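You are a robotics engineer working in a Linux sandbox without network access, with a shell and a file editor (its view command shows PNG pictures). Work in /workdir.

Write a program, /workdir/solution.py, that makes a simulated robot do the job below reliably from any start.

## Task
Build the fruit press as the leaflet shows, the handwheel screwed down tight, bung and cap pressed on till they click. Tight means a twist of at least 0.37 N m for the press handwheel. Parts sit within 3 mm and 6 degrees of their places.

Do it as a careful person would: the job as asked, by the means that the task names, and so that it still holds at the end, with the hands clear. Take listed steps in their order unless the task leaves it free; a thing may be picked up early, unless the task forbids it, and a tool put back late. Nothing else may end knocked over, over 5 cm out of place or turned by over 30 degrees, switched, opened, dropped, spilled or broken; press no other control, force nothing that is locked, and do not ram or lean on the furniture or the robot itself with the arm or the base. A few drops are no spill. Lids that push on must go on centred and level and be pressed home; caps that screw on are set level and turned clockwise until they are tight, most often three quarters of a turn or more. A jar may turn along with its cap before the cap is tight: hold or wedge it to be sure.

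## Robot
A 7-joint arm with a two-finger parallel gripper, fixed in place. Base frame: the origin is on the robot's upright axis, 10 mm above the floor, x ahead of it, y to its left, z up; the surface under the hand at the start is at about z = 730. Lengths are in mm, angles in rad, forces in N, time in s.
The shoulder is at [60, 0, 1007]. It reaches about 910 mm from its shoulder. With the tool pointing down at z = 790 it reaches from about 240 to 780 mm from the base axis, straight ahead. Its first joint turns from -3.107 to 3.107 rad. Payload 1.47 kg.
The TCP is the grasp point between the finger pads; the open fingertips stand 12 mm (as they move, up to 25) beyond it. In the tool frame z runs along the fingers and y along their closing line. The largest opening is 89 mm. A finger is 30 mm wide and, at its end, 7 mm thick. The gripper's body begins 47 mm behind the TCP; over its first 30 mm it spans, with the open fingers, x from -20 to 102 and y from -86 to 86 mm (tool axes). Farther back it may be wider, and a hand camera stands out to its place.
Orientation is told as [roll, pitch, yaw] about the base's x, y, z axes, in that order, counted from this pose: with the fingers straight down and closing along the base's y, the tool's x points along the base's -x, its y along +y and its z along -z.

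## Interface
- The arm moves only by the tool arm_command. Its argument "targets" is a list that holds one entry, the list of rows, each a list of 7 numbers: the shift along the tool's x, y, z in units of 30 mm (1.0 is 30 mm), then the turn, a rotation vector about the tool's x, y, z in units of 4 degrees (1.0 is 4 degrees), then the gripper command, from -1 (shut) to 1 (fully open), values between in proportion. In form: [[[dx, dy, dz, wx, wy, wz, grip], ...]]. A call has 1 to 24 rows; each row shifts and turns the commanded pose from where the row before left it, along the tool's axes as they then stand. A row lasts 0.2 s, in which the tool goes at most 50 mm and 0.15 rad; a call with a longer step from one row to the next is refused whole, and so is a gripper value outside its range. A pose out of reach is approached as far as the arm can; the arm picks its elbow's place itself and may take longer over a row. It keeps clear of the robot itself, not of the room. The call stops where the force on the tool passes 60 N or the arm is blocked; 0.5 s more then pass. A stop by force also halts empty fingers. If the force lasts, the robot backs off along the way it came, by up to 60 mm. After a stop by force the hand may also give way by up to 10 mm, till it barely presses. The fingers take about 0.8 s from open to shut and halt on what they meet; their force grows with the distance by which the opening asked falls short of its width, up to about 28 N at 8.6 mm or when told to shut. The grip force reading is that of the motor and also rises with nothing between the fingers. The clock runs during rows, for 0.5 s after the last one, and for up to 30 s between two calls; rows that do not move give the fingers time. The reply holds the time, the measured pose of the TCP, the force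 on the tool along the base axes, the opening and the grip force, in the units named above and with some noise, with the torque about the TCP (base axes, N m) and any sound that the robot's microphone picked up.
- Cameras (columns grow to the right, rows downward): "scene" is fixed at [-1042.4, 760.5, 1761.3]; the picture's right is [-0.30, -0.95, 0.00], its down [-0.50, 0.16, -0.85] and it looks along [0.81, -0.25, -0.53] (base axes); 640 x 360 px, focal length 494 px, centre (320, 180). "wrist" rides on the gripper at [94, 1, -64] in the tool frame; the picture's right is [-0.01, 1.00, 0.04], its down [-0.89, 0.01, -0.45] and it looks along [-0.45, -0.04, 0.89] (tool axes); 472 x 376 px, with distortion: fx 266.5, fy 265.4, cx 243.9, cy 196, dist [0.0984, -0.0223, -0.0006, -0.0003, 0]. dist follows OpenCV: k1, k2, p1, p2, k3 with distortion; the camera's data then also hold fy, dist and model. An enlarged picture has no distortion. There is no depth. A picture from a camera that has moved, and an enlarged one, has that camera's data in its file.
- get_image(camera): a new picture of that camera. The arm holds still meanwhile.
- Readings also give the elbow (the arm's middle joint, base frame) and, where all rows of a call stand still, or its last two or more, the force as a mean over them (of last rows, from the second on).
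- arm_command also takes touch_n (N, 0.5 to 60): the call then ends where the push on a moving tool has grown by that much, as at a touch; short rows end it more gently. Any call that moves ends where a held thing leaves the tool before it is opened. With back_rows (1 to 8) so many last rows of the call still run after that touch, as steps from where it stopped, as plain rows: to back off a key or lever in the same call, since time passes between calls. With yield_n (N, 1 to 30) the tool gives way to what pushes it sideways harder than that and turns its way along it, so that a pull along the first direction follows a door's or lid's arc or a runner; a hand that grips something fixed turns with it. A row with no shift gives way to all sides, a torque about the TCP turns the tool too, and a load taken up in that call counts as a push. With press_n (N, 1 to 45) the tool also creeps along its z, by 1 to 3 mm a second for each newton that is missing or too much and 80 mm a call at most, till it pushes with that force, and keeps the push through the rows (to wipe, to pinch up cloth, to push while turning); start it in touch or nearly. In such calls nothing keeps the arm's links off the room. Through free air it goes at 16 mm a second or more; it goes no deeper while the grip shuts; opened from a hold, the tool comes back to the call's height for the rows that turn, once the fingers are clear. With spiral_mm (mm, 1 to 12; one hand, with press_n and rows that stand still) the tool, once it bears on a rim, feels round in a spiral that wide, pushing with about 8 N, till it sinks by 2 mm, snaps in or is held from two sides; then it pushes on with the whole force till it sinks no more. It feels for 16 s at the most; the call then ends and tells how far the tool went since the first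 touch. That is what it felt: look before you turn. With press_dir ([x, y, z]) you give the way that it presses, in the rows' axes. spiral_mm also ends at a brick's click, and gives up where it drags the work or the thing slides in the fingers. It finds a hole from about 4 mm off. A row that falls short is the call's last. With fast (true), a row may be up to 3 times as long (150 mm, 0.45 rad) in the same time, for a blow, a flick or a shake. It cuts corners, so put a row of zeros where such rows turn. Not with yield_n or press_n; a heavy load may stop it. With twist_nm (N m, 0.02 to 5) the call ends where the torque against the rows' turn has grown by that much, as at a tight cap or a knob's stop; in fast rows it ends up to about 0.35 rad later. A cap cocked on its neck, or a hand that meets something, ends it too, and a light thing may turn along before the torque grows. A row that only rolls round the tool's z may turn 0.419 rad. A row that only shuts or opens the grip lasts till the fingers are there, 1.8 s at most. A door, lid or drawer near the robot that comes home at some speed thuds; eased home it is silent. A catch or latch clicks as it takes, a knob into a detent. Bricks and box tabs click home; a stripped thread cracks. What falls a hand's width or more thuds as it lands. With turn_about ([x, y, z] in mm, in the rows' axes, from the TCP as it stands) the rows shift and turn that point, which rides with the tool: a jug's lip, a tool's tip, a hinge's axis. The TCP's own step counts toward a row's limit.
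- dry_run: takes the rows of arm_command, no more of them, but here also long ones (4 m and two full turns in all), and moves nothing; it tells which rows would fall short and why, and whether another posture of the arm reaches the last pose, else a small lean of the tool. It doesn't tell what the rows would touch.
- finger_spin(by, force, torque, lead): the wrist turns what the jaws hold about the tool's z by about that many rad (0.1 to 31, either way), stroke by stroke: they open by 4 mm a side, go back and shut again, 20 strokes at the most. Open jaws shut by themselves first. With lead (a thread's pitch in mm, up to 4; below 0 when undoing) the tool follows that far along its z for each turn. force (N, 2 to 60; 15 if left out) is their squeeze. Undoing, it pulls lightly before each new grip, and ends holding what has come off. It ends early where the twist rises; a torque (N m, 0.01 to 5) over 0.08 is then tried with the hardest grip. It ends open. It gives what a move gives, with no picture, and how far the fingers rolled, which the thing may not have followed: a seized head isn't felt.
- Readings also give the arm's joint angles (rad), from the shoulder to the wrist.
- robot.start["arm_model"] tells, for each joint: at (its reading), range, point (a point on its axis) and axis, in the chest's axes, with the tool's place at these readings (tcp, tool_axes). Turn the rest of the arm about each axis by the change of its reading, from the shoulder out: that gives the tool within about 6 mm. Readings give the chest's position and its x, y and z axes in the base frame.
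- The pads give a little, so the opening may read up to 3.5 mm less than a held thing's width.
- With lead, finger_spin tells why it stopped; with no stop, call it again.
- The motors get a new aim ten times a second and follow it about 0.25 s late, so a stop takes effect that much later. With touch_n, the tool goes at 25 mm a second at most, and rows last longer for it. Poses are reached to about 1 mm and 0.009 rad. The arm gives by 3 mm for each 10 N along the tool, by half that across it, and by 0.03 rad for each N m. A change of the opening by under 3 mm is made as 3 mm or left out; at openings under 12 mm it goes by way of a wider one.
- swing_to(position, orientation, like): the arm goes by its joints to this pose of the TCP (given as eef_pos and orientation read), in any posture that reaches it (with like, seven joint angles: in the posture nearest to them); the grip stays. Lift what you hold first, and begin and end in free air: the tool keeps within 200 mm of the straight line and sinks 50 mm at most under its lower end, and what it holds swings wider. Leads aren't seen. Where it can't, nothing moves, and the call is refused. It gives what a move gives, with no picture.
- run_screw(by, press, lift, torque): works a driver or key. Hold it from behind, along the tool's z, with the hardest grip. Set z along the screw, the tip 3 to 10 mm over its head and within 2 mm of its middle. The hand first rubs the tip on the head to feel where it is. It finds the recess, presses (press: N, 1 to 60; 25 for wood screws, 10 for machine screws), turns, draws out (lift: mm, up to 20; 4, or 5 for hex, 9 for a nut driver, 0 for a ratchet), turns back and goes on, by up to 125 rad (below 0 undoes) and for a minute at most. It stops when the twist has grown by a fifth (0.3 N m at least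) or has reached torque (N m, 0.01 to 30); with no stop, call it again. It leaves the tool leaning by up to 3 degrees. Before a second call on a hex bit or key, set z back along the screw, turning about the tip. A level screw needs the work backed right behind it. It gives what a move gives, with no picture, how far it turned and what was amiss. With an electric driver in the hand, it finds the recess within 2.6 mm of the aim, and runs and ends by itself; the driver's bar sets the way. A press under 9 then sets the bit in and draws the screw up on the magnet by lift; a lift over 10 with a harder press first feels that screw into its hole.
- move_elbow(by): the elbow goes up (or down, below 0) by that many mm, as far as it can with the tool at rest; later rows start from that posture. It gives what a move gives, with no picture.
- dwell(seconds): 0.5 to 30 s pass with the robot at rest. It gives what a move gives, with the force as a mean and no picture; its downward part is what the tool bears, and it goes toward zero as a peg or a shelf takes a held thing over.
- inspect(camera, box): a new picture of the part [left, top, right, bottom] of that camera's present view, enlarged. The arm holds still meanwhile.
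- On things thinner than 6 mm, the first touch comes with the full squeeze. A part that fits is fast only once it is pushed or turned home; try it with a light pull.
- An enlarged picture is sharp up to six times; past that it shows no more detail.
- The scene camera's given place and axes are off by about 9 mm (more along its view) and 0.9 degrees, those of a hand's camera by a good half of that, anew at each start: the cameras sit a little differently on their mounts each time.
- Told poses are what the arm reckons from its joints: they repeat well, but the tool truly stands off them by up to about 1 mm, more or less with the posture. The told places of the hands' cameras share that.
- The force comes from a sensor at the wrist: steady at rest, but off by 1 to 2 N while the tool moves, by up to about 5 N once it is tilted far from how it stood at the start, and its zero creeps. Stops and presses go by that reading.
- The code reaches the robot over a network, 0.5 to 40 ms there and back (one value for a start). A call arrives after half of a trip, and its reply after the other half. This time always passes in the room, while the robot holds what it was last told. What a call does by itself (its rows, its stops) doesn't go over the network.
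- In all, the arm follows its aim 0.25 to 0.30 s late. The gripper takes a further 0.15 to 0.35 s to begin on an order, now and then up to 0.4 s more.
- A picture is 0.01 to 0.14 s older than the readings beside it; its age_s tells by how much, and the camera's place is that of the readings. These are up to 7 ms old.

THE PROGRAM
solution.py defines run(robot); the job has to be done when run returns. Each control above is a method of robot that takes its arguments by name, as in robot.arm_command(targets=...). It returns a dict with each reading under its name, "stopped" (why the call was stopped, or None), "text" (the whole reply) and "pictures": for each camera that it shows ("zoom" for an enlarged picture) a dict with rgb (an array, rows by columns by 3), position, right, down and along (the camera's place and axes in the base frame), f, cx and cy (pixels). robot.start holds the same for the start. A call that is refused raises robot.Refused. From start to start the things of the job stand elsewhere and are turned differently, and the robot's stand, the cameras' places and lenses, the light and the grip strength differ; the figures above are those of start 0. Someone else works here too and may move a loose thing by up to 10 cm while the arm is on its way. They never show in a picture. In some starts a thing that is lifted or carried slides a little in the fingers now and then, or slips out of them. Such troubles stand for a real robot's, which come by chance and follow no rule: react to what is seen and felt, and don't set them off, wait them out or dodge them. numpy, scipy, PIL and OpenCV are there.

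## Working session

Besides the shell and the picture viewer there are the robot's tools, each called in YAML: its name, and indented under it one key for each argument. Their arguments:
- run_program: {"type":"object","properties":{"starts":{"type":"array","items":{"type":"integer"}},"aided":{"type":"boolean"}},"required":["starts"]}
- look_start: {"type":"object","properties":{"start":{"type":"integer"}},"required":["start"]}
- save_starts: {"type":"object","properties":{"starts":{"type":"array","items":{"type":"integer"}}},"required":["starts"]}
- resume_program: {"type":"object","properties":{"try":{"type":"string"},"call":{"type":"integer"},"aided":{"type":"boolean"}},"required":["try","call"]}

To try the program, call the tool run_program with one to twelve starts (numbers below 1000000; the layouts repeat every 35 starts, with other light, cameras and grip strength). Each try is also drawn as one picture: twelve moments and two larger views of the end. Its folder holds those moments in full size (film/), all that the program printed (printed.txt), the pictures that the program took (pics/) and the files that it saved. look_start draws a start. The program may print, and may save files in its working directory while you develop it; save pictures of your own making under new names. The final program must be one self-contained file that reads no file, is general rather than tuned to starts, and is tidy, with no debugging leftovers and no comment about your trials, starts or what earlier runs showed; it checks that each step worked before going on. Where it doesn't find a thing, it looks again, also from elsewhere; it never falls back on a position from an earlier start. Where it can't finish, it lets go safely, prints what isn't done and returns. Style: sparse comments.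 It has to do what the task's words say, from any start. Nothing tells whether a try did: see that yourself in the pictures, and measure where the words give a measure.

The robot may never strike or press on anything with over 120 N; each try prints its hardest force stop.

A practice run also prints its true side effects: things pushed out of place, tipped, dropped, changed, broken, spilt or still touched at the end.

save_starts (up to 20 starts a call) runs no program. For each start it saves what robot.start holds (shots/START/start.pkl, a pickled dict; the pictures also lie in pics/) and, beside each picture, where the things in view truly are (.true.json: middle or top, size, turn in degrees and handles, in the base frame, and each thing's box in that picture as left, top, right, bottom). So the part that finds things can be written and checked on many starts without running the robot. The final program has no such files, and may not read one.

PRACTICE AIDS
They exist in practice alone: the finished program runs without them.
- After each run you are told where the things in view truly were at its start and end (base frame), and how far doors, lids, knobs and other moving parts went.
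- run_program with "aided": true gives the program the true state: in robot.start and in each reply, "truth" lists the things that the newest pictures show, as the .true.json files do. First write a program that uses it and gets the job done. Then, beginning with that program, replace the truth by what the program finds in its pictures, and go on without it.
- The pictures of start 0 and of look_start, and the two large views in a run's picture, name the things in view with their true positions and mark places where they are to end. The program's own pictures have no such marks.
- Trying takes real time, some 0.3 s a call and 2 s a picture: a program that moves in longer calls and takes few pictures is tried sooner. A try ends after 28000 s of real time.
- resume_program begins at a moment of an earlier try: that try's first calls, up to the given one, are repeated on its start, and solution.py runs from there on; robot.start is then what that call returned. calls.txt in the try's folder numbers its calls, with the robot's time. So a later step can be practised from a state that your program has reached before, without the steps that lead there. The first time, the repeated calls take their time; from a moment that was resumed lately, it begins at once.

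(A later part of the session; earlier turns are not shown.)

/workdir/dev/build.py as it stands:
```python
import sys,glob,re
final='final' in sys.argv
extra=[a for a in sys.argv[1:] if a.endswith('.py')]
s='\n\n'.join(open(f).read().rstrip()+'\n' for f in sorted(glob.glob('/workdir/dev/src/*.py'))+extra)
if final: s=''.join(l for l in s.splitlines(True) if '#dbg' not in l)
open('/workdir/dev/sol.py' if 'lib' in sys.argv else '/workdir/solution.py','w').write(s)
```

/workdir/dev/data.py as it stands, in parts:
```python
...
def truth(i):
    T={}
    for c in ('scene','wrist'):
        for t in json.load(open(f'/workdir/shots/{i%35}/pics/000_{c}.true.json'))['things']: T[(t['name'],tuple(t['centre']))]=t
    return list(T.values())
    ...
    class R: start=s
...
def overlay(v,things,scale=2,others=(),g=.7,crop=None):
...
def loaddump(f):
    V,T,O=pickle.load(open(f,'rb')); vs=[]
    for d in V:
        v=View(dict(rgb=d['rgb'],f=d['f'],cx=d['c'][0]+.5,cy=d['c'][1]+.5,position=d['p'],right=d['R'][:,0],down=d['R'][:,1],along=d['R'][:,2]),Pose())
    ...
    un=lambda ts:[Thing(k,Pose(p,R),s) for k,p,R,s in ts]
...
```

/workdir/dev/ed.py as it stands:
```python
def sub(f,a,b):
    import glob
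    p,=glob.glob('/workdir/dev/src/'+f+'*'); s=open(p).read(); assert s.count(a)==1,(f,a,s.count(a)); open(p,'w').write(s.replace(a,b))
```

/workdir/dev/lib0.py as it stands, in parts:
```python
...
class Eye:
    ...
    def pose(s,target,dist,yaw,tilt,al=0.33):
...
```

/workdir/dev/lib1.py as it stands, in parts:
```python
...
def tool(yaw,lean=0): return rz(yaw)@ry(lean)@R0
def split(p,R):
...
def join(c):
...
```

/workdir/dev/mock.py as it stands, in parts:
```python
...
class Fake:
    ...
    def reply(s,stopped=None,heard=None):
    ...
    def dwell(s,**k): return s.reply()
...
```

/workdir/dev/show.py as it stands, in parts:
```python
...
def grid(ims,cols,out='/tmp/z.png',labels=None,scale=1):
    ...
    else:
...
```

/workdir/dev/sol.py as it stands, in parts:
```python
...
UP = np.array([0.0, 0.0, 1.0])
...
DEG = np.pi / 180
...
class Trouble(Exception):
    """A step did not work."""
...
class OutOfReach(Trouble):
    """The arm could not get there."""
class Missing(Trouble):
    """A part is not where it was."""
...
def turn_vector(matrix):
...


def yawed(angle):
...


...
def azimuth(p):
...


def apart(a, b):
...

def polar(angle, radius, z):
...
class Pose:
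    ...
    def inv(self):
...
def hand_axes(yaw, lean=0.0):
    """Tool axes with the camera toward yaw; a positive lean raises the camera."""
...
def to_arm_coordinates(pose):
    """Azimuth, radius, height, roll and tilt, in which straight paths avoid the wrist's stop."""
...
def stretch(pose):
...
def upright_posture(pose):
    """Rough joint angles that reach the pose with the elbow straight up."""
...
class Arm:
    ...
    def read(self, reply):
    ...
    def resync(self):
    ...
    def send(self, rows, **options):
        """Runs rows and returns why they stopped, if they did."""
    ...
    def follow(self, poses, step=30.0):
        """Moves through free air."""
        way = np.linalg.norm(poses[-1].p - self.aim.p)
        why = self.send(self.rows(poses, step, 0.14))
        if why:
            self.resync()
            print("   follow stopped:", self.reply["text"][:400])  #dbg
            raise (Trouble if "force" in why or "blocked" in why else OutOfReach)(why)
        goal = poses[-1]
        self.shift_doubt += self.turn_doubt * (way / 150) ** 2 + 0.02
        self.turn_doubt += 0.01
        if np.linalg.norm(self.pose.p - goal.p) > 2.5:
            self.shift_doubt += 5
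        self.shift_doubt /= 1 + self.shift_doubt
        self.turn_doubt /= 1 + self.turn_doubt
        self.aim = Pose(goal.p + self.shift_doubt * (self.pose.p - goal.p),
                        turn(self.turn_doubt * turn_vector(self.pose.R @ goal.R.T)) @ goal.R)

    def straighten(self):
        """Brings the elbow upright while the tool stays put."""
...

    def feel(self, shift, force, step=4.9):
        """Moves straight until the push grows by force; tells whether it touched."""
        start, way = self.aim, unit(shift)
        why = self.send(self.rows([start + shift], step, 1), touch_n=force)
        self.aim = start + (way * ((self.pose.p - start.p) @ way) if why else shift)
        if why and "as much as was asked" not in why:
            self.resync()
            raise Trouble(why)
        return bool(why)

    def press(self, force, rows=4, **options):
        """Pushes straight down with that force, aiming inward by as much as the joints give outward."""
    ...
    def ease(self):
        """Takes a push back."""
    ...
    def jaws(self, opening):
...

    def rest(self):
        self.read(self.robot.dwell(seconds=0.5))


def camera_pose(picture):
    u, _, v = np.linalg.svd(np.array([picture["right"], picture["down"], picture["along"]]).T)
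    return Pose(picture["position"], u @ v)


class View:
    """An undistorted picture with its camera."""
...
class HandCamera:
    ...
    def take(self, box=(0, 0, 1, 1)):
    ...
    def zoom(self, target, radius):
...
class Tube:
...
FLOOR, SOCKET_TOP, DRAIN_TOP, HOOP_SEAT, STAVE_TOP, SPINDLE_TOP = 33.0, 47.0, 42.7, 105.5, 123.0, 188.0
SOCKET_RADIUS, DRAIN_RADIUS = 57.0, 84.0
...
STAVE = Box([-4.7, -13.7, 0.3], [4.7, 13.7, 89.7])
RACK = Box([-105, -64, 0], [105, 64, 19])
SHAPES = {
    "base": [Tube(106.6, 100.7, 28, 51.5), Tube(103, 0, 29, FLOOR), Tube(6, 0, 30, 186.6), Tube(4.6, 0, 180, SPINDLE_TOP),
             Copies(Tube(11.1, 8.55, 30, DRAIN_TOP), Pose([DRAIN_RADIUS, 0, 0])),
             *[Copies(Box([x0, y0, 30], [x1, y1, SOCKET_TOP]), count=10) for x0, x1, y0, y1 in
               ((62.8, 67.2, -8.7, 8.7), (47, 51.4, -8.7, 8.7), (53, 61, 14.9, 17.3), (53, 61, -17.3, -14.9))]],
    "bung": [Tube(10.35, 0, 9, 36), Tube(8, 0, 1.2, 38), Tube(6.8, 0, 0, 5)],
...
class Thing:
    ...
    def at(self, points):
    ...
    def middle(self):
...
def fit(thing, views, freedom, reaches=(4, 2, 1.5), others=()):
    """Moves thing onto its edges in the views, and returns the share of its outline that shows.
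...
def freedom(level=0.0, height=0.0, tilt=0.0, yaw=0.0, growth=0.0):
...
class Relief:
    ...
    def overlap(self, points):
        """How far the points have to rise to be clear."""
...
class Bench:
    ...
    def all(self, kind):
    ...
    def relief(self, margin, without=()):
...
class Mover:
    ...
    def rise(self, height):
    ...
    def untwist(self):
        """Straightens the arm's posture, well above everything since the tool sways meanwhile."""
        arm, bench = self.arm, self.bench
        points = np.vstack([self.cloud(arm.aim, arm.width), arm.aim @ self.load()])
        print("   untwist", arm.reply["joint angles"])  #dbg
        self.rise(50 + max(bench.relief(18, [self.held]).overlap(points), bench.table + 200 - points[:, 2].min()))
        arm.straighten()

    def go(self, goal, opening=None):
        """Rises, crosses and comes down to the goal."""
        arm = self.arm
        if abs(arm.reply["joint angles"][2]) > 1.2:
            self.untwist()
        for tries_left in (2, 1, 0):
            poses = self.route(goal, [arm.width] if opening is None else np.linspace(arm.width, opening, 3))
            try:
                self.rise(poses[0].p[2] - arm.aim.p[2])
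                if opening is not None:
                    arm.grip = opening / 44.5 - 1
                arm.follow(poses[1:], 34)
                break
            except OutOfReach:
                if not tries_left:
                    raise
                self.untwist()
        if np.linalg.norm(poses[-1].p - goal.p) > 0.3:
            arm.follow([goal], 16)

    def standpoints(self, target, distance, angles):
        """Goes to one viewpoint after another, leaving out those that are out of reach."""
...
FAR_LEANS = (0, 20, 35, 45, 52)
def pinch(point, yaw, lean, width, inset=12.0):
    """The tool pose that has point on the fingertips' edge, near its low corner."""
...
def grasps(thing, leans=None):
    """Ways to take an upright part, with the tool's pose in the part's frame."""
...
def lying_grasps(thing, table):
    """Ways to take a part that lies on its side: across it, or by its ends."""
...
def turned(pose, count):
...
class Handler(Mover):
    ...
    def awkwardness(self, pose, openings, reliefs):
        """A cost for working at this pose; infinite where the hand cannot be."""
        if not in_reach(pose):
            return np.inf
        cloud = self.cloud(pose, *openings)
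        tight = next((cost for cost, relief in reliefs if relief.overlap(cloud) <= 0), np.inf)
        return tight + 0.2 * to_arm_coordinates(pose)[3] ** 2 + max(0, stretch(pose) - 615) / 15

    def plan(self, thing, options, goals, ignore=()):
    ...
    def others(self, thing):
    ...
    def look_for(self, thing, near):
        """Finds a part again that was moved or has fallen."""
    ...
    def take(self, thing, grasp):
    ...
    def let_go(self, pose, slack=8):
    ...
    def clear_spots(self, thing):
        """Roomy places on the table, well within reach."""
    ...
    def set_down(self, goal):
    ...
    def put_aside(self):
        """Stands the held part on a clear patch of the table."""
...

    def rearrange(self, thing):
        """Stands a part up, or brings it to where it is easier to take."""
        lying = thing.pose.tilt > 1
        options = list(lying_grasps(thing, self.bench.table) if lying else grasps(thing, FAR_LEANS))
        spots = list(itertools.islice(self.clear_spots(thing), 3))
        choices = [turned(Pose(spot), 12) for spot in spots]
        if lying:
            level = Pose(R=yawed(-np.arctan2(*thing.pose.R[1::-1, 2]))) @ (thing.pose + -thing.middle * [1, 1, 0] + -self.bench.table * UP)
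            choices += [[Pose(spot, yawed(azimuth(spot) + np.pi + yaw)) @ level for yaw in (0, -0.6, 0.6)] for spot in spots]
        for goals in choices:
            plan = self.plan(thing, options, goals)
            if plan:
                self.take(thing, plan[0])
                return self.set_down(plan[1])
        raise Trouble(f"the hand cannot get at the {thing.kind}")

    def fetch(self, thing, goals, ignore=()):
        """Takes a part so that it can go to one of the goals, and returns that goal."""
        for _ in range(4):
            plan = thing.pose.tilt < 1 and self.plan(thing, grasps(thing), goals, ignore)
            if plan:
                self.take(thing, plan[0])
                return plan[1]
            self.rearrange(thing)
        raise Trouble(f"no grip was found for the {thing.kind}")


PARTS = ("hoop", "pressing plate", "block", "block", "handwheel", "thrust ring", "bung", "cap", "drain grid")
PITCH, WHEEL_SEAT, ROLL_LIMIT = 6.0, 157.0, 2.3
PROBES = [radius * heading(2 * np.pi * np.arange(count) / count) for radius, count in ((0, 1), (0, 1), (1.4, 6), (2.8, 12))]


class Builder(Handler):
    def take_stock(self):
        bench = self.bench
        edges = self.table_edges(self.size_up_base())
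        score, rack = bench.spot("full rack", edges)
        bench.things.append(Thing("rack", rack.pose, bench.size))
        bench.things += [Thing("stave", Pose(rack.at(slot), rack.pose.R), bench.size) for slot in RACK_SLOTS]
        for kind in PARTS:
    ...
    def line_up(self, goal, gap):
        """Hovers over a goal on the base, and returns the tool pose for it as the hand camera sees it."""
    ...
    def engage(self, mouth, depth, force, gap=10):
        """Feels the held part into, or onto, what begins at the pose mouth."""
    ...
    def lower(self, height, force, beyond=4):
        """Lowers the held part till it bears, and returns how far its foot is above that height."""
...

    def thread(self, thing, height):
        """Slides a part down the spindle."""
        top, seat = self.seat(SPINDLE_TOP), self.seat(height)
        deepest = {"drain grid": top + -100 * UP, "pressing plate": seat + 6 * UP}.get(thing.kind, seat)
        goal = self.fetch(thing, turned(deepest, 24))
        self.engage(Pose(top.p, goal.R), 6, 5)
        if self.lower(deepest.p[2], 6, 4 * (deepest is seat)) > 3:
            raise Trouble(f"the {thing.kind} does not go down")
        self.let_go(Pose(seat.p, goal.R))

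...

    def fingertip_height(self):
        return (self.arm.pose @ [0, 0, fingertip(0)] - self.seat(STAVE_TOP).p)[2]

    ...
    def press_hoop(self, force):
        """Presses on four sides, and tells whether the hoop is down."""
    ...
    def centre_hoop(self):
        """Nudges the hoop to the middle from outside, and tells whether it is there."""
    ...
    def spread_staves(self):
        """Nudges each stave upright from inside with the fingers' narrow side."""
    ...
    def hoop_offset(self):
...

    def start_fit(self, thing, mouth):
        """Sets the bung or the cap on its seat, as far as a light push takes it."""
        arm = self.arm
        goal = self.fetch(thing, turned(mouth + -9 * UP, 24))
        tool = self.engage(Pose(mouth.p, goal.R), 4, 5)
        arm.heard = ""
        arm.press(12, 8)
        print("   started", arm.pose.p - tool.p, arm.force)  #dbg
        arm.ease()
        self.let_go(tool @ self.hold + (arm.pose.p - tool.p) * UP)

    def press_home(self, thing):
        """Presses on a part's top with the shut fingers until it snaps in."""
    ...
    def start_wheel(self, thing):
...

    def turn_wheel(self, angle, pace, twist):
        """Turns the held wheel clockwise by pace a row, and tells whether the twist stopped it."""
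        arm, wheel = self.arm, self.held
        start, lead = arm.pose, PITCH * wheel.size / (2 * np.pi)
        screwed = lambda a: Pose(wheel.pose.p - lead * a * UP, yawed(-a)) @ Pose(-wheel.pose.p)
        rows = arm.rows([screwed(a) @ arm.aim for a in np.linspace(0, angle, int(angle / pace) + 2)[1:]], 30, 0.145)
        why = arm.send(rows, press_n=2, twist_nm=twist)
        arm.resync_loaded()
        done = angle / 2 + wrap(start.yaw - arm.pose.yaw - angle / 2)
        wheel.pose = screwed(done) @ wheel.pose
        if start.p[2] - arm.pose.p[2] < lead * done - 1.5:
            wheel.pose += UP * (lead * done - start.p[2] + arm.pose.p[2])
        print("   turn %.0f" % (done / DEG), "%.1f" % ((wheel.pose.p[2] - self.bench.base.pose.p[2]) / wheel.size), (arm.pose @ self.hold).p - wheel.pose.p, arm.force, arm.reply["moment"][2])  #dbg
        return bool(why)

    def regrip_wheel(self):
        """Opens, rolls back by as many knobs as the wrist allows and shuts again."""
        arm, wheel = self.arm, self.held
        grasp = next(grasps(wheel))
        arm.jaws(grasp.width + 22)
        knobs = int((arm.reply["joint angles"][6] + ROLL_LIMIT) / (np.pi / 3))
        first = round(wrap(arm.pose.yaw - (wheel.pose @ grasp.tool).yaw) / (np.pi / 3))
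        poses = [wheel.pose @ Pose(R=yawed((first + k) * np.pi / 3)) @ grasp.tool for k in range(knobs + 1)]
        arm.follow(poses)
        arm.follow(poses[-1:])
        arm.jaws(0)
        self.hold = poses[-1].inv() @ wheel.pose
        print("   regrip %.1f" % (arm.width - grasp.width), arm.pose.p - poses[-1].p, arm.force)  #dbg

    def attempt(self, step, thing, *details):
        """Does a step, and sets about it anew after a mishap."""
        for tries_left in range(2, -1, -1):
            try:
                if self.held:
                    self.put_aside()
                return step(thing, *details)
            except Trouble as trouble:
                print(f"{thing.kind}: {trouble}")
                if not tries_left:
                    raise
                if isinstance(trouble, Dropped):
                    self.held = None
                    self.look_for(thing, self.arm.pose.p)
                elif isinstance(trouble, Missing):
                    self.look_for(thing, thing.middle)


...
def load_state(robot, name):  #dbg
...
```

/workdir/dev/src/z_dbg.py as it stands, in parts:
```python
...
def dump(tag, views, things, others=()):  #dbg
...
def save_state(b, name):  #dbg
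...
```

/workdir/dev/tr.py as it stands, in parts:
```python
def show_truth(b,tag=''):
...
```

View /tmp/z.png

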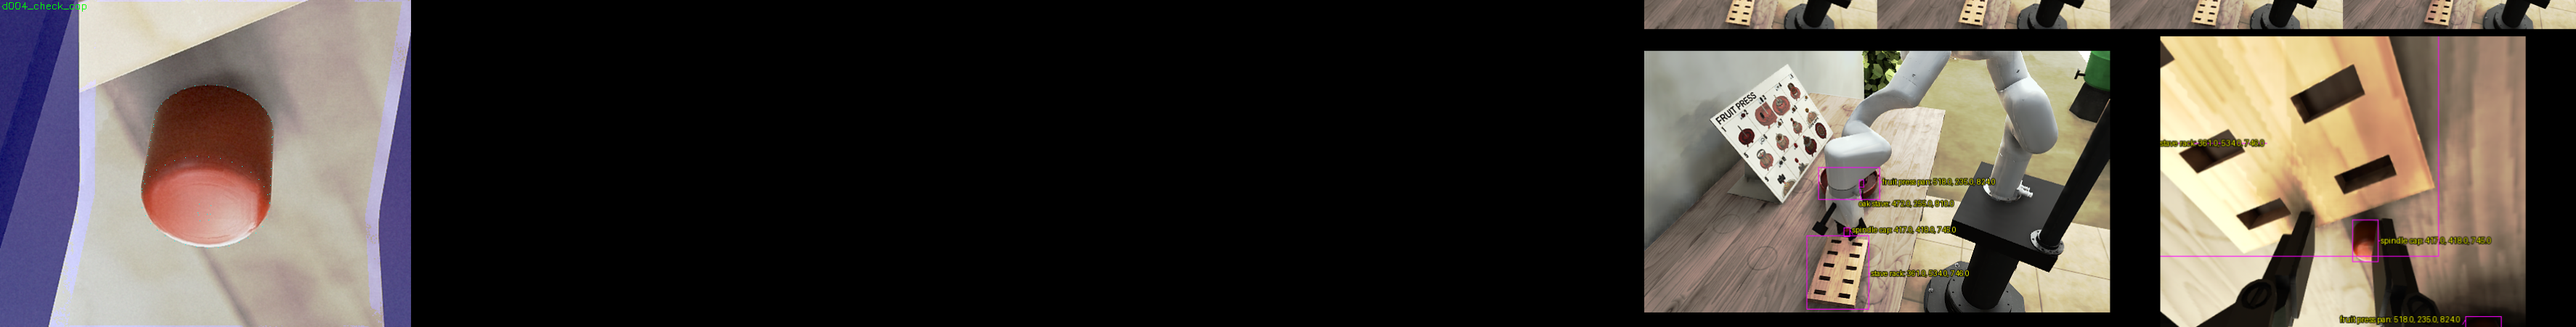

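```bash
cd /workdir
cat > /tmp/c.py <<'E'
import sys; sys.path.insert(0,'/workdir/dev')
from data import *
V,T,O=loaddump('/workdir/runs/040_start4/d004_check_cap.pkl'); v=V[0]; t=T[0]
r=[o for o in O if o.kind=='rack'][0]; print(r.pose.p,r.pose.yaw/DEG,t.pose.p,v.tool.p,v.tool.yaw/DEG)
print(r.pose.inv()@t.pose.p, r.size*105)
print([x for x in truth(4) if 'rack' in x['name']])
f=cv2.imread('/workdir/runs/040_start4/film.png')[590:,700:,::-1]
grid([overlay(v,[t,r],1.2),cv2.resize(f,None,fx=1.3,fy=1.3)],2)
E
python3 /tmp/c.py; tail -5 runs/040_start4/calls.txt | cut -c1-200; grep -h -o '"name": "stave rack"[^}]*' shots/*/pics/*.true.json | head -3
```

```text
[360.9 534.8 735.4] 110.25242263855189 [417.9 417.3 735.3] [433.  467.7 809.6] 77.46295829081801
[-130.   -12.8   -0. ] 98.31136973852239
[]
598 794.6 s arm_command
599 796.5 s arm_command
600 796.5 s inspect
601 798.1 s arm_command
602 799.4 s arm_command
```

View /tmp/z.png

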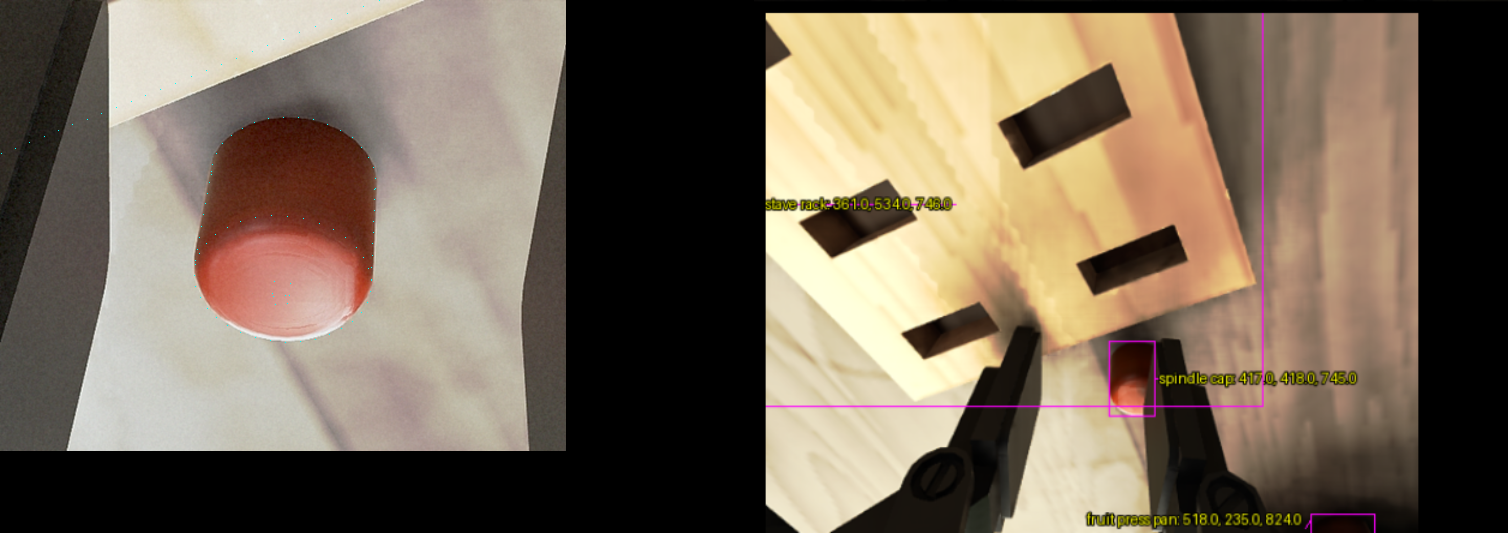

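```bash
cd /workdir && cat > /tmp/p.py <<'E'
import sys; sys.path.insert(0,'/workdir/dev')
from ed import sub
sub('d_','[105, 64, 19]','[105, 64, 22]')
sub('b_','''        if np.linalg.norm(self.pose.p - goal.p) > 2.5:
            self.shift_doubt += 5
''','''        self.shift_doubt += 10 * (np.linalg.norm(self.pose.p - goal.p) > 2.5)
        self.turn_doubt += 10 * (np.linalg.norm(turn_vector(self.pose.R @ goal.R.T)) > 0.02)
''')
sub('b_','''    def feel(self''','''    def lift_elbow(self):
        try:
            self.read(self.robot.move_elbow(by=200))
        except self.robot.Refused:
            pass

    def feel(self''')
sub('b_','''    def rest(self):
        self.read(self.robot.dwell(seconds=0.5))
''','''    def rest(self):
        self.read(self.robot.dwell(seconds=0.5))

    def twist(self):
        readings = []
        for _ in range(2):
            self.rest()
            readings.append(self.reply["moment"][2])
        return np.mean(readings)
''')
sub('g_','''        self.rise(50 + max(bench.relief(18, [self.held]).overlap(points), bench.table + 200 - points[:, 2].min()))
        arm.straighten()
''','''        height = arm.aim.p[2] + 50 + max(bench.relief(18, [self.held]).overlap(points), bench.table + 200 - points[:, 2].min())
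        for _ in range(3):
            try:
                self.rise(height - arm.aim.p[2])
            except OutOfReach:
                arm.lift_elbow()
        if arm.aim.p[2] > height - 50:
            arm.straighten()

    def go_neutral(self):
        """Takes up a plain posture high over the table."""
        self.untwist()
        angle = azimuth(self.arm.aim.p)
        self.go(Pose(polar(angle, 450, self.bench.table + 340), hand_axes(angle)))
        self.arm.straighten()
''')
sub('g_','''        if abs(arm.reply["joint angles"][2]) > 1.2:
''','''        if abs(arm.reply["joint angles"][2]) > 1.2 or abs(arm.reply["joint angles"][4]) > 2:
''')
sub('g_','''        if np.linalg.norm(poses[-1].p - goal.p) > 0.3:
''','''        if apart(poses[-1].p, arm.aim.p) > 3:
            arm.follow(poses[-1:], 16)
        if np.linalg.norm(poses[-1].p - goal.p) > 0.3:
''')
sub('h_','''        return tight + 0.2 * to_arm_coordinates(pose)[3] ** 2 + max(0, stretch(pose) - 615) / 15
''','''        straight_wrist = 3 * np.clip(0.5 - upright_posture(pose)[5], 0, 0.6)
        return tight + straight_wrist + 0.2 * to_arm_coordinates(pose)[3] ** 2 + max(0, stretch(pose) - 615) / 15
''')
sub('i_','''    def attempt(self''','''    def screw_down(self, wheel):
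        """Runs the wheel down its thread, the last of the way slowly, until it bears."""
        arm, seat = self.arm, self.seat(WHEEL_SEAT).p[2]
        for _ in range(16):
            if arm.reply["joint angles"][6] > ROLL_LIMIT - 0.7:
                self.regrip_wheel()
            room = ROLL_LIMIT - arm.reply["joint angles"][6]
            free = (wheel.pose.p[2] - seat - 1.5) / (PITCH * wheel.size) * 2 * np.pi
            stiff = self.turn_wheel(min(free, room), 0.14, 0.2) if free > 0.2 else self.turn_wheel(room, 0.02, 0.18)
            if stiff and free < 2:
                return
        raise Trouble("the handwheel does not run down")

    def tighten_wheel(self):
        arm = self.arm
        for _ in range(4):
            self.regrip_wheel()
            width = arm.width
            for _ in range(25):
                arm.send([[0, 0, 0, 0, 0, 0.2, arm.grip]])
                twist = arm.twist() - self.idle_twist
                print("%.2f/%.1f" % (twist, arm.width - width), end=" ")  #dbg
                if twist > TIGHT + 0.15 or arm.width > width + 1.5:
                    break
            print("idle", self.idle_twist)  #dbg
            arm.resync()
            self.held.pose = Pose(self.held.pose.p, yawed((arm.pose @ self.hold).yaw + (arm.width - width) / 21))
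            if twist > TIGHT + 0.05:
                return
        raise Trouble("the handwheel does not get tight")

    def attempt(self''')
sub('i_','''        arm.follow(poses[-1:])
        arm.jaws(0)
''','''        arm.follow(poses[-1:])
        self.idle_twist = arm.twist()
        arm.jaws(0)
''')
sub('i_','PITCH, WHEEL_SEAT, ROLL_LIMIT = 6.0, 157.0, 2.3','PITCH, WHEEL_SEAT, ROLL_LIMIT, TIGHT = 6.0, 157.5, 2.3, 0.37')
E
python3 /tmp/p.py; cat > dev/e15.py <<'E'
def run(robot):
    b=load_state(robot,'/workdir/runs/027_start4/wheel.pkl'); a=b.arm; B=b.bench; w=B.all('handwheel')[0]
    b.start_wheel(w); b.screw_down(w); b.tighten_wheel(); b.let_go(w.pose,22); b.go_neutral()
    top=b.seat(SPINDLE_TOP)
    c=B.all('cap')[0]; b.start_fit(c,top); b.press_home(c); b.hoop_offset()
    for _ in b.standpoints(top.p,170,[(1.5,.6)]): b.camera.zoom(top.p-15*UP,40)
    show_truth(b)
E
python3 dev/build.py dev/tr.py dev/e15.py && python3 -c "import solution"
```

```text
(no output)
```

resume_program:
  try: "027_start4"
  call: 437
  aided: true

```text
start 4: the program ran to its end; ended at 798 s after 160 calls; force stops 0; side effects: none; picture: runs/041_start4/film.png
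truly, at the start (base frame, mm): oak stave middle [306.0, 597.0, 784.0], turned -159.0 degrees; oak stave middle [319.0, 560.0, 784.0], turned -159.0 degrees; oak stave middle [333.0, 523.0, 784.0], turned -159.0 degrees; oak stave middle [347.0, 487.0, 784.0], turned -159.0 degrees; oak stave middle [361.0, 450.0, 784.0], turned -159.0 degrees; oak stave middle [361.0, 618.0, 784.0], turned -159.0 degrees; oak stave middle [375.0, 581.0, 784.0], turned -159.0 degrees; oak stave middle [389.0, 544.0, 784.0], turned -159.0 degrees; oak stave middle [403.0, 508.0, 784.0], turned -159.0 degrees; oak stave middle [416.0, 471.0, 784.0], turned -159.0 degrees; basket hoop middle [377.0, 22.0, 746.0], turned 167.0 degrees; drain grid middle [490.0, -214.0, 744.0], turned 94.0 degrees; pressing plate middle [538.0, 57.0, 764.0], turned -126.0 degrees; pressing block middle [346.0, 368.0, 746.0], turned 79.0 degrees; pressing block middle [658.0, -124.0, 746.0], turned 174.0 degrees; thrust ring middle [310.0, 231.0, 740.0], turned 151.0 degrees
truly, at the end (base frame, mm): oak stave middle [474.0, 223.0, 810.0], turned -67.0 degrees; oak stave middle [490.0, 282.0, 810.0], turned -140.0 degrees; oak stave middle [551.0, 287.0, 810.0], turned 148.0 degrees; oak stave middle [574.0, 230.0, 810.0], turned -104.0 degrees; oak stave middle [526.0, 190.0, 810.0], turned -176.0 degrees; oak stave middle [473.0, 255.0, 810.0], turned -103.0 degrees; oak stave middle [519.0, 294.0, 810.0], turned -174.0 degrees; oak stave middle [572.0, 262.0, 810.0], turned -68.0 degrees; oak stave middle [557.0, 202.0, 810.0], turned -139.0 degrees; oak stave middle [495.0, 197.0, 810.0], turned 147.0 degrees; basket hoop middle [526.0, 240.0, 845.0], turned -171.0 degrees; pressing plate middle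 [524.0, 243.0, 811.0], turned -96.0 degrees; pressing block middle [522.0, 243.0, 867.0], turned 61.0 degrees; pressing block middle [524.0, 243.0, 848.0], turned -145.0 degrees; thrust ring middle [523.0, 243.0, 880.0], turned 138.0 degrees; press handwheel middle [523.0, 243.0, 892.0], turned -70.0 degrees
0.0 s 0.998
   grip w 47.6 of 46.9 [-0.5  0.3  0.2] [-0.2  0.4  0.1]
   hold 0.39 foot [-0.1  0.2  0.3] turn [-0.  -0.3 -0. ] s 1.003
   base 0.53 [0.  0.4 0.1] -0.00
   probe [0. 0. 0.] True [ 0.8 -0.  -3.4] [ 0.6  1.  -2.5]
   turn 133 182.3 [-0.2 -1.5 -0.2] [ 1.8 -1.2  0.6] 0.02
   regrip 0.7 [-1.1  0.4 -0.3] [-0.2  0.4  0.1]
   turn 237 178.3 [-0.3 -1.5 -0.1] [-3.  -4.   3.2] 0.03
   regrip 0.7 [-0.3 -0.3  0.3] [-0.1  0.4  0. ]
   turn 239 174.3 [-0.1 -0.8  0.2] [ 0.8 -2.3  2.6] 0.02
   regrip 0.7 [-0.3 -0.3 -0.1] [-0.2  0.2  0.2]
   turn 240 170.3 [-0.1 -0.7 -0. ] [-0.6  0.2  2.7] 0.03
   regrip 0.7 [-0.3 -0.4  0.4] [-0.   0.4  0.1]
   turn 239 166.3 [-0.1 -0.8  0.5] [-0.1  0.8  0.9] 0.03
   regrip 0.7 [-0.  -0.7 -0.4] [ 0.2 -0.9  0.1]
   turn 240 162.3 [-0.2 -0.2 -0.5] [-0.1  0.2  0.5] 0.0
   regrip 0.7 [-0.4 -0.   0.7] [-0.3  0.3 -0.1]
   turn 195 159.1 [ 0.1 -0.8  0.6] [3.3 1.5 0.1] 0.03
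   turn 48 158.3 [-0.2 -0.6  0.3] [4.7 1.6 1. ] 0.0
   regrip 0.7 [-0.7  0.2 -0.5] [-0.4 -0.1  0.3]
   STOPPED 714.0 stopped in row 20: the torque grew by the amount asked; the commanded pose is now the meas [523.3 243.6 909.7] ['<module>', 'run', 'screw_down', 'turn_wheel', 'send']
   turn 21 157.9 [-0.4  0.2 -0.8] [2.  1.7 0. ] -0.03
   regrip 0.7 [-0.  -0.7  0.1] [-0.3  0.3  0.3]
0.16/0.0 0.16/0.0 0.21/0.0 0.15/0.0 0.22/0.0 0.30/0.4 0.43/0.4 0.39/0.4 0.53/0.4 idle -0.01
   untwist [0.131, 0.225, 0.379, 1.883, -0.091, 1.052, -1.344]
   plan 1.7 [  0.9 550.2 766.5   1.    0.    0. ] [  0.5 523.7 933.5   0.    0.    0. ]
   check cap 0.61 [-0.4  0.3 -0.2] yaw 0.0 tilt 0.0 s 0.994
   grip w 20.4 of 19.9 [-0.  -0.2  0.5] [-0.3  0.5 -0.2]
   hold 0.60 foot [ 0.7  0.  -0.6] turn [0.  4.2 0. ] s 0.992
   base 0.51 [0.  0.4 0.1] 0.01
   probe [0. 0. 0.] False [ 0.1  0.1 -4.6] [-0.1  0.1 -0.3]
   heard snap 775.8
   started [-0.4 -0.4 -8.9] [-0.4  0.4  9.3]
   awk 0.00032166138604948393
   top [ 0.5 -0.4 -1. ] 197.53676792387532
   press 10 [ 0.2 -0.4 -1.1] [ 0.  -0.4  8.5]
   top [ 0.4 -0.4 -1. ] 197.53676792387532
   hoop 0.36 [ 4.6 -1.8  0.2]
 0:1.0,-0.4,1 y-1 t0 | 1:-0.2,-1.9,1 y-0 t0 | 2:-0.6,-1.4,1 y1 t0 | 3:-1.5,-0.9,1 y-0 t0 | 4:-1.6,-0.9,1 y-0 t0 | 5:-1.8,-0.1,1 y-0 t0 | 6:-2.3,0.9,1 y2 t2 | 7:-1.8,0.6,1 y-0 t3 | 8:-1.2,0.4,1 y1 t2 | 9:0.4,-0.4,1 y1 t2 | plate [ 0.2 -0.1 80.8] y-96 t0 |  hoop [  2.2  -3.1 117.1] y-171 t0 | block [  0.2  -0.1 120.3] y-145 t0 | block [ -1.8  -0.1 140.6] y61 t0 |  ring [ -0.8  -0.1 154.5] y138 t0 | wheel [ -0.8  -0.1 167.3] y-70 t0
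```

```bash
cd /workdir
cat > /tmp/c.py <<'E'
import sys; sys.path.insert(0,'/workdir/dev')
from data import *
V,T,O=loaddump(glob.glob('/workdir/runs/041_start4/d*hold_cap.pkl')[0]); v=V[0]; t=T[0]
f=cv2.imread(sorted(glob.glob('/workdir/runs/041_start4/pics/*zoom.png'))[-1])[...,::-1]
grid([overlay(v,[t],2.2,crop=240),f],2)
E
python3 /tmp/c.py
```

```text
(no output)
```

View /tmp/z.png

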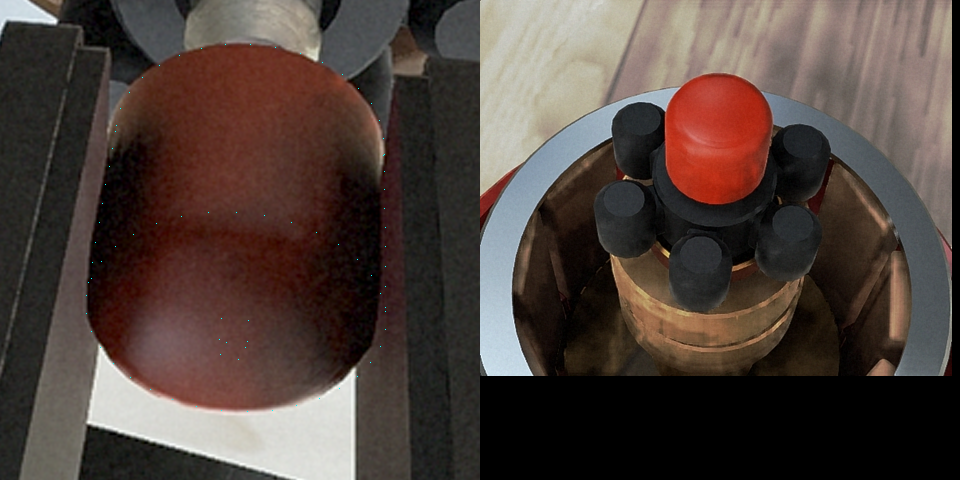

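```bash
cd /workdir && cat > /tmp/p.py <<'E'
import sys; sys.path.insert(0,'/workdir/dev')
from ed import sub
def between(f,a,b):
    import glob
    s=open(glob.glob('/workdir/dev/src/'+f+'*')[0]).read(); return s[s.index(a):s.index(b) if b else None]
sub('i_',between('i_','    def thread(','    def fingertip_height'),'''    def thread(self, thing, seat):
        """Slides a part down the spindle."""
        top = self.seat(SPINDLE_TOP)
        deepest = {"drain grid": top + -100 * UP, "pressing plate": seat + 6 * UP}.get(thing.kind, seat)
        goal = self.fetch(thing, turned(deepest, 24))
        self.engage(Pose(top.p, goal.R), 6, 5)
        if self.lower(deepest.p[2], 6, 4 * (deepest is seat)) > 3:
            raise Trouble(f"the {thing.kind} does not go down")
        self.let_go(Pose(seat.p, goal.R))

    def set_stave(self, thing, seat):
        goal = self.fetch(thing, turned(seat, 2), [self.bench.base, *self.bench.all("stave")])
        self.engage(goal + (SOCKET_TOP - FLOOR) * thing.size * UP, 7, 8, 88)
        if self.lower(seat.p[2], 5) > 3:
            raise Trouble("the stave does not go down")
        self.let_go(goal)

    def set_hoop(self, thing, seat):
        """Lowers the hoop as far as the inner finger allows; it clings to the staves, so is not lifted again."""
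        arm = self.arm
        goal = self.fetch(thing, turned(seat, 20), [self.bench.base, *self.bench.all("stave")])
        tool = self.line_up(Pose(self.seat(STAVE_TOP).p, goal.R), 10)
        arm.follow([tool + 3.5 * UP], 5)
        arm.feel(-(self.fingertip_height() - 1.5) * UP, 10, 1.5)
        print("   hoop released at %.1f" % self.fingertip_height(), arm.force)  #dbg
        self.let_go(goal, 14)

    def settle_hoop(self, thing):
        self.press_hoop(15)
        self.centre_hoop()
        self.spread_staves()
        for force in (15, 25, 35):
            if self.press_hoop(force) and self.centre_hoop():
                return
        raise Trouble(f"the {thing.kind} does not sit level and centred")

''')
sub('i_',between('i_','    def start_fit(','    def turn_wheel'),'''    def start_fit(self, thing, seat):
        """Sets the bung or the cap on its seat, as far as a light push takes it."""
        arm = self.arm
        goal = self.fetch(thing, turned(seat, 24))
        arm.heard = ""
        tool = self.engage(goal + 9.5 * thing.size * UP, 4, 5)
        arm.press(10, 8)
        print("   started", arm.pose.p - tool.p, arm.force)  #dbg
        arm.ease()
        self.let_go(tool @ self.hold + (arm.pose.p - tool.p) * UP)

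    def press_home(self, thing):
        """Presses on a part's top with the shut fingers until it snaps in."""
        arm, top = self.arm, thing.at(2 * thing.bounds.middle)
        reliefs = [(cost, self.bench.relief(margin, [thing])) for cost, margin in ((0, 4), (2, 2), (8, 0))]
        pose = min((pinch(top, yaw, 0, 0) for yaw in np.arange(0, 360, 10) * DEG),
                   key=lambda pose: self.awkwardness(pose + -4 * UP, [0], reliefs))
        self.go(pose + 8 * UP, 0)
        if not arm.feel(-16 * UP, 3, 1.5):
            raise Missing(f"the {thing.kind} is not on its seat")
        print("   top %.1f" % ((arm.pose.p[2] - 25.5 - self.bench.base.pose.p[2]) / thing.size), end=" ")  #dbg
        for force in range(15, 50, 5):
            arm.press(force, 6)
            print(force, arm.pose.p - pose.p, end=" ")  #dbg
            if "snap" in arm.heard:
                break
        else:
            arm.feel(-5 * UP, 12, 0.5)
        arm.ease()
        print("top %.1f" % ((arm.pose.p[2] - 25.5 - self.bench.base.pose.p[2]) / thing.size))  #dbg
        arm.follow([arm.aim + 12 * UP], 4)
        if "snap" not in arm.heard:
            raise Trouble(f"the {thing.kind} does not snap in")

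    def start_wheel(self, thing, seat):
        goal = self.fetch(thing, turned(seat, 24))
        tool = self.engage(Pose(self.seat(SPINDLE_TOP).p, goal.R), 4, 4)
        self.arm.press(3)
        thing.pose = tool @ self.hold + (self.arm.pose.p - tool.p) * UP
        self.turn_wheel(min(1.5, ROLL_LIMIT + 0.5 - self.arm.reply["joint angles"][6]), 0.1, 0.2)
        self.let_go(thing.pose, 14)

    def screw_wheel(self, thing):
        self.fetch(thing, [thing.pose])
        try:
            self.screw_down(thing)
            self.tighten_wheel()
        finally:
            self.let_go(thing.pose, 22)

''')
sub('i_',between('i_','    def attempt(',None),'''    def sits_at(self, thing, seat):
        """Looks whether a part that left the fingers has fallen into its place."""
        seen = Thing(thing.kind, seat, thing.size)
        views = [self.camera.zoom(seen.middle, seen.radius + 12) for _ in self.standpoints(seen.middle, 260, [(1.6, 0.25), (-1.6, 0.25)])]
        support = fit(seen, views, freedom(level=1, height=1), (3, 1.5), [other for other in self.others(seen) if other is not thing])
        print("   sits_at %.2f" % support, seen.pose.p - seat.p)  #dbg
        dump("sits", views, [seen], self.others(seen))  #dbg
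        return support > 0.35

    def fit_part(self, thing, seat, place, finish=None):
        """Places a part and makes it fast, setting about it anew after a mishap."""
        placed, mishap, last_seen = False, None, None
        for _ in range(6):
            try:
                if self.held:
                    self.put_aside()
                if last_seen is not None:
                    placed = apart(last_seen, seat.p) < 15 and self.sits_at(thing, seat)
                    if placed:
                        thing.pose = seat
                    else:
                        self.look_for(thing, last_seen)
                    last_seen = None
                if not placed:
                    place(thing, seat)
                    placed = True
                return finish and finish(thing)
            except Trouble as trouble:
                print(f"{thing.kind}: {trouble}")
                mishap = trouble
                if isinstance(trouble, Dropped):
                    self.held, last_seen = None, self.arm.pose @ self.hold @ thing.bounds.middle
                elif isinstance(trouble, Missing):
                    last_seen = thing.middle
        raise mishap

    def steps(self):
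        """For each part in the leaflet's order: the part, its seat, how it is placed and how it is made fast."""
        seat, parts = self.seat, self.bench.all
        yield parts("bung")[0], seat(DRAIN_TOP - 9, DRAIN_RADIUS), self.start_fit, self.press_home
        yield parts("drain grid")[0], seat(FLOOR), self.thread
        for k, stave in enumerate(parts("stave")):
            yield stave, seat(FLOOR, SOCKET_RADIUS, k * np.pi / 5), self.set_stave
        yield parts("hoop")[0], seat(HOOP_SEAT), self.set_hoop, self.settle_hoop
        for part, height in zip(parts("pressing plate") + parts("block") + parts("thrust ring"), STACK):
            yield part, seat(height), self.thread
        yield parts("handwheel")[0], seat(SPINDLE_TOP - 4), self.start_wheel, self.screw_wheel
        yield parts("cap")[0], seat(SPINDLE_TOP - 10), self.start_fit, self.press_home

    def stand_clear(self):
        """Puts down whatever is held, and takes the hand up and away."""
        if self.held:
            try:
                self.put_aside()
            except Trouble:
                self.arm.feel(-400 * UP, 3)
                self.let_go(self.arm.pose @ self.hold)
        self.go_neutral()


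def run(robot):
    builder, undone = Builder(robot), list(ORDER)
    try:
        builder.take_stock()
        for step in builder.steps():
            print(step[0].kind.split()[-1], builder.arm.reply["t"]); save_state(builder, "s%02d.pkl" % (len(ORDER) - len(undone)))  #dbg
            builder.fit_part(*step)
            undone.pop(0)
    except (Trouble, robot.Refused) as trouble:
        print(f"Stopped: {trouble}. Not fitted: {', '.join(undone)}.")
    final_report(builder)  #dbg
    try:
        builder.stand_clear()
    except (Trouble, robot.Refused) as trouble:
        print(f"The hand could not be taken clear: {trouble}.")
    print(" " * 2900)  #dbg
''')
sub('i_','''PITCH, WHEEL_SEAT''','''ORDER = ("bung", "drain grid", *["stave"] * 10, "hoop", "pressing plate", "block", "block", "thrust ring", "handwheel", "cap")
STACK = (49, 109, 129, 149)
PITCH, WHEEL_SEAT''')
sub('h_',between('h_','    def rearrange(',None),'''    def rearrange(self, thing):
        """Stands a part up, or brings it to where it is easier to take."""
        bench, lying = self.bench, thing.pose.tilt > 1
        options = list(lying_grasps(thing, bench.table) if lying else grasps(thing, FAR_LEANS))
        spots = list(itertools.islice(self.clear_spots(thing), 6))
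        choices = (turned(Pose(spot), 12) for spot in spots)
        if lying:
            choices = itertools.chain(choices, (self.handy_lies(thing, spot) for spot in spots))
        for goals in choices:
            plan = goals and self.plan(thing, options, goals)
            if plan:
                self.take(thing, plan[0])
                return self.set_down(plan[1])
        raise OutOfReach(f"the hand cannot get at the {thing.kind}")

    def handy_lies(self, thing, spot):
        """Ways for a part to lie at a spot with room for the hand to stand it up."""
        lowest = thing.at(thing.frame)[:, 2].min()
        level = thing.pose + -np.r_[thing.middle[:2], lowest]
        reliefs, lies = [(0, self.bench.relief(2, [thing]))], []
        for place in turned(Pose(spot), 16):
            twin = Thing(thing.kind, place @ level, thing.size)
            if any(g.tool.R[2, 2] < -0.8 and self.awkwardness(twin.pose @ g.tool + 2 * UP, [g.opening], reliefs) < 3
                   for g in lying_grasps(twin, self.bench.table)):
                lies.append(twin.pose)
        return lies

    def fetch(self, thing, goals, ignore=()):
        """Takes a part so that it can go to one of the goals, and returns that goal."""
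        if np.any(np.abs(self.arm.reply["joint angles"][2::2]) > (1.2, 1.5, 2)):
            self.go_neutral()
        for _ in range(5):
            plan = thing.pose.tilt < 1 and self.plan(thing, grasps(thing), goals, ignore)
            if plan:
                self.take(thing, plan[0])
                return plan[1]
            self.rearrange(thing)
        raise Trouble(f"no grip was found for the {thing.kind}")
''')
sub('i_','''                if self.held:
                    self.put_aside()
                if last''','''                if self.held:
                    self.put_aside()
                if isinstance(mishap, OutOfReach):
                    self.go_neutral()
                if last''')
open('/workdir/dev/src/z_dbg.py','a').write('''def final_report(b):  #dbg
    if b.held or not b.bench.base: return  #dbg
    c = b.seat(123).p  #dbg
    try: [dump("end", [b.camera.zoom(c, 110)], b.bench.things) for _ in b.standpoints(c, 300, [(1.6, .4), (0, 0)])]; print("END", b.seat(0).p, b.bench.size, b.bench.base.pose.yaw / DEG)  #dbg
    except Trouble as t: print("report", t)  #dbg
''')
E
python3 /tmp/p.py; cat > /tmp/m.py <<'E'
import sys; sys.path.insert(0,'/workdir/dev')
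from mock import *
def one(n):
  b,r=builder(n,len(sys.argv)!=2); B=b.bench; t0=time.time(); out=[]
  for t,seat,f,*_ in b.steps():
    k=len(r.takes)
    try: f(t,seat)
    except Trouble as e: out.append('FAIL '+str(e)); b.held=None
    if len(r.takes)-k>1: out.append(f'{t.kind}x{len(r.takes)-k}')
  print(n,round(r.t),r.calls,round(time.time()-t0),round(r.worst),out,flush=True)
import multiprocessing as mp
cv2.setNumThreads(1)
with mp.Pool(os.cpu_count()) as p: p.map(one,list(map(int,sys.argv[1:])) if sys.argv[1:] else [n for n in range(35) if os.path.exists(f'/tmp/found{n}.pkl')],1)
E
nproc; free -g | head -2; OMP_NUM_THREADS=1 OPENBLAS_NUM_THREADS=1 timeout 570 python3 /tmp/m.py | sort -n | tr '\n' ';'
```

```text
2
               total        used        free      shared  buff/cache   available
Mem:               3           0           3           0           0           3
0 549 424 19 617 ['bungx3', 'FAIL no grip was found for the cap', 'capx5'];1 552 434 19 632 ['bungx3', 'handwheelx2', 'FAIL no grip was found for the cap', 'capx5'];2 529 428 19 606 ['bungx3', 'handwheelx2', 'FAIL no grip was found for the cap', 'capx5'];3 467 356 11 640 ['bungx3', 'hoopx2', 'FAIL the hand cannot get at the handwheel'];4 510 403 16 573 ['bungx2', 'FAIL no grip was found for the cap', 'capx5'];5 513 402 16 611 ['bungx2', 'FAIL no grip was found for the cap', 'capx5'];7 531 412 19 631 ['bungx3', 'FAIL no grip was found for the cap', 'capx5'];8 500 402 15 570 ['bungx2', 'FAIL no grip was found for the cap', 'capx5'];10 525 416 18 610 ['bungx3', 'FAIL no grip was found for the cap', 'capx5'];11 510 402 14 629 ['bungx2', 'FAIL no grip was found for the cap', 'capx5'];12 458 347 9 624 ['bungx3', 'FAIL the hand cannot get at the handwheel'];13 510 402 15 633 ['bungx2', 'FAIL no grip was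 found for the cap', 'capx5'];14 451 345 10 610 ['bungx3', 'FAIL the hand cannot get at the handwheel'];15 547 444 17 593 ['FAIL no grip was found for the bung', 'bungx5', 'FAIL no grip was found for the cap', 'capx5'];17 518 401 14 632 ['bungx2', 'FAIL no grip was found for the cap', 'capx5'];18 520 404 15 560 ['bungx2', 'FAIL no grip was found for the cap', 'capx5'];19 537 422 17 633 ['bungx3', 'FAIL no grip was found for the cap', 'capx5'];20 508 404 15 635 ['bungx2', 'FAIL no grip was found for the cap', 'capx5'];21 520 415 17 608 ['bungx3', 'FAIL no grip was found for the cap', 'capx5'];22 510 402 14 615 ['bungx2', 'FAIL no grip was found for the cap', 'capx5'];23 526 427 17 619 ['bungx3', 'stavex2', 'FAIL no grip was found for the cap', 'capx5'];25 524 404 14 626 ['bungx2', 'FAIL no grip was found for the cap', 'capx5'];26 504 402 14 584 ['bungx2', 'FAIL no grip was found for the cap', 'capx5'];27 472 370 13 640 ['FAIL the hand cannot get at the bung', 'FAIL no grip was found for the cap', 'capx5'];28 533 429 15 610 ['bungx3', 'handwheelx2', 'FAIL no grip was found for the cap', 'capx5'];30 527 421 18 615 ['bungx3', 'FAIL no grip was found for the cap', 'capx5'];31 532 417 16 627 ['bungx3', 'FAIL no grip was found for the cap', 'capx5'];32 501 404 15 600 ['bungx2', 'FAIL no grip was found for the cap', 'capx5'];33 570 456 20 616 ['bungx4', 'stavex2', 'handwheelx2', 'FAIL no grip was found for the cap', 'capx5'];
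```

```bash
cd /workdir && cat > /tmp/c.py <<'E'
import sys; sys.path.insert(0,'/workdir/dev')
from data import *
for shape in ([Tube(10.85,0,0,17),Tube(1,0,0,20)],[Tube(10.85,0,0,15.5),Tube(9.2,0,0,18.8),Tube(1,0,0,20)],[Tube(10.85,0,0,16.5),Tube(9.5,0,0,18.8),Tube(1,0,0,20)],[Tube(10.8,0,0,16.5),Tube(8,0,0,20)],[Tube(10.8,0,0,17),Tube(8.3,0,0,20)]):
  SHAPES['cap']=shape
  for f in sorted(glob.glob('/workdir/runs/04[01]_start4/d*_cap.pkl')+glob.glob('/workdir/runs/039_start4/d*hold_cap.pkl')):
    V,T,O=loaddump(f); t=T[0]; tool=V[0].tool; seen=Thing('cap',Pose(t.pose.p),.9363)
    if 'check' in f: s=fit(seen,V,freedom(level=2,height=.6,growth=.01),(7,3,1.5),O)
    else:
        x,y,z=tool.R.T; lever=t.pose.p-tool@[0,0,18]
        loose=np.array([np.r_[shift + np.cross(spin, lever), spin, 0] for shift, spin in ((x,0*x),(z,0*x),(.3*y,0*x),(0*x,.04*y),(0*x,.003*x))])
        s=fit(seen,V,np.vstack([loose,freedom(growth=.01)]),(6,3,1.5),O)
    print(f[-13:-8],'%.2f'%s,tool.inv()@seen.pose.p,'%.1f %.3f'%(seen.pose.tilt/DEG,seen.size/.9363),end=' | ')
  print()
E
python3 /tmp/c.py
```

```text
_hold 0.61 [-5.2 -0.  29.8] 2.1 0.997 | check 0.61 [-52.7  -3.9  74.2] 0.0 0.997 | check 0.62 [ 1.2  0.8 75. ] 0.0 0.994 | _hold 0.59 [ 1.   0.1 30.6] 4.2 0.992 | 
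_hold 0.59 [-5.7  0.1 30.2] 1.3 0.993 | check 0.60 [-52.6  -3.9  74.2] 0.0 0.997 | check 0.63 [ 1.1  0.8 74.8] 0.0 1.002 | _hold 0.53 [ 0.1 -0.1 31.1] 0.7 0.989 | 
_hold 0.56 [-5.6  0.1 30.4] 0.1 0.990 | check 0.60 [-52.6  -3.9  74.3] 0.0 0.994 | check 0.60 [ 1.2  0.8 75. ] 0.0 0.997 | _hold 0.51 [ 0.2 -0.  31.2] 0.2 0.987 | 
_hold 0.51 [-5.  -0.  30.2] 4.3 0.992 | check 0.54 [-52.5  -3.9  74.2] 0.0 0.997 | check 0.59 [ 1.2  0.8 74.9] 0.0 0.999 | _hold 0.47 [ 1.  -0.  30.3] 3.5 0.996 | 
_hold 0.59 [-6.2 -0.1 30.1] 5.6 0.995 | check 0.51 [-52.3  -3.8  74.3] 0.0 0.995 | check 0.54 [ 1.3  0.8 75. ] 0.0 0.997 | _hold 0.56 [-0.3 -0.  31.2] 3.8 0.991 | 
```

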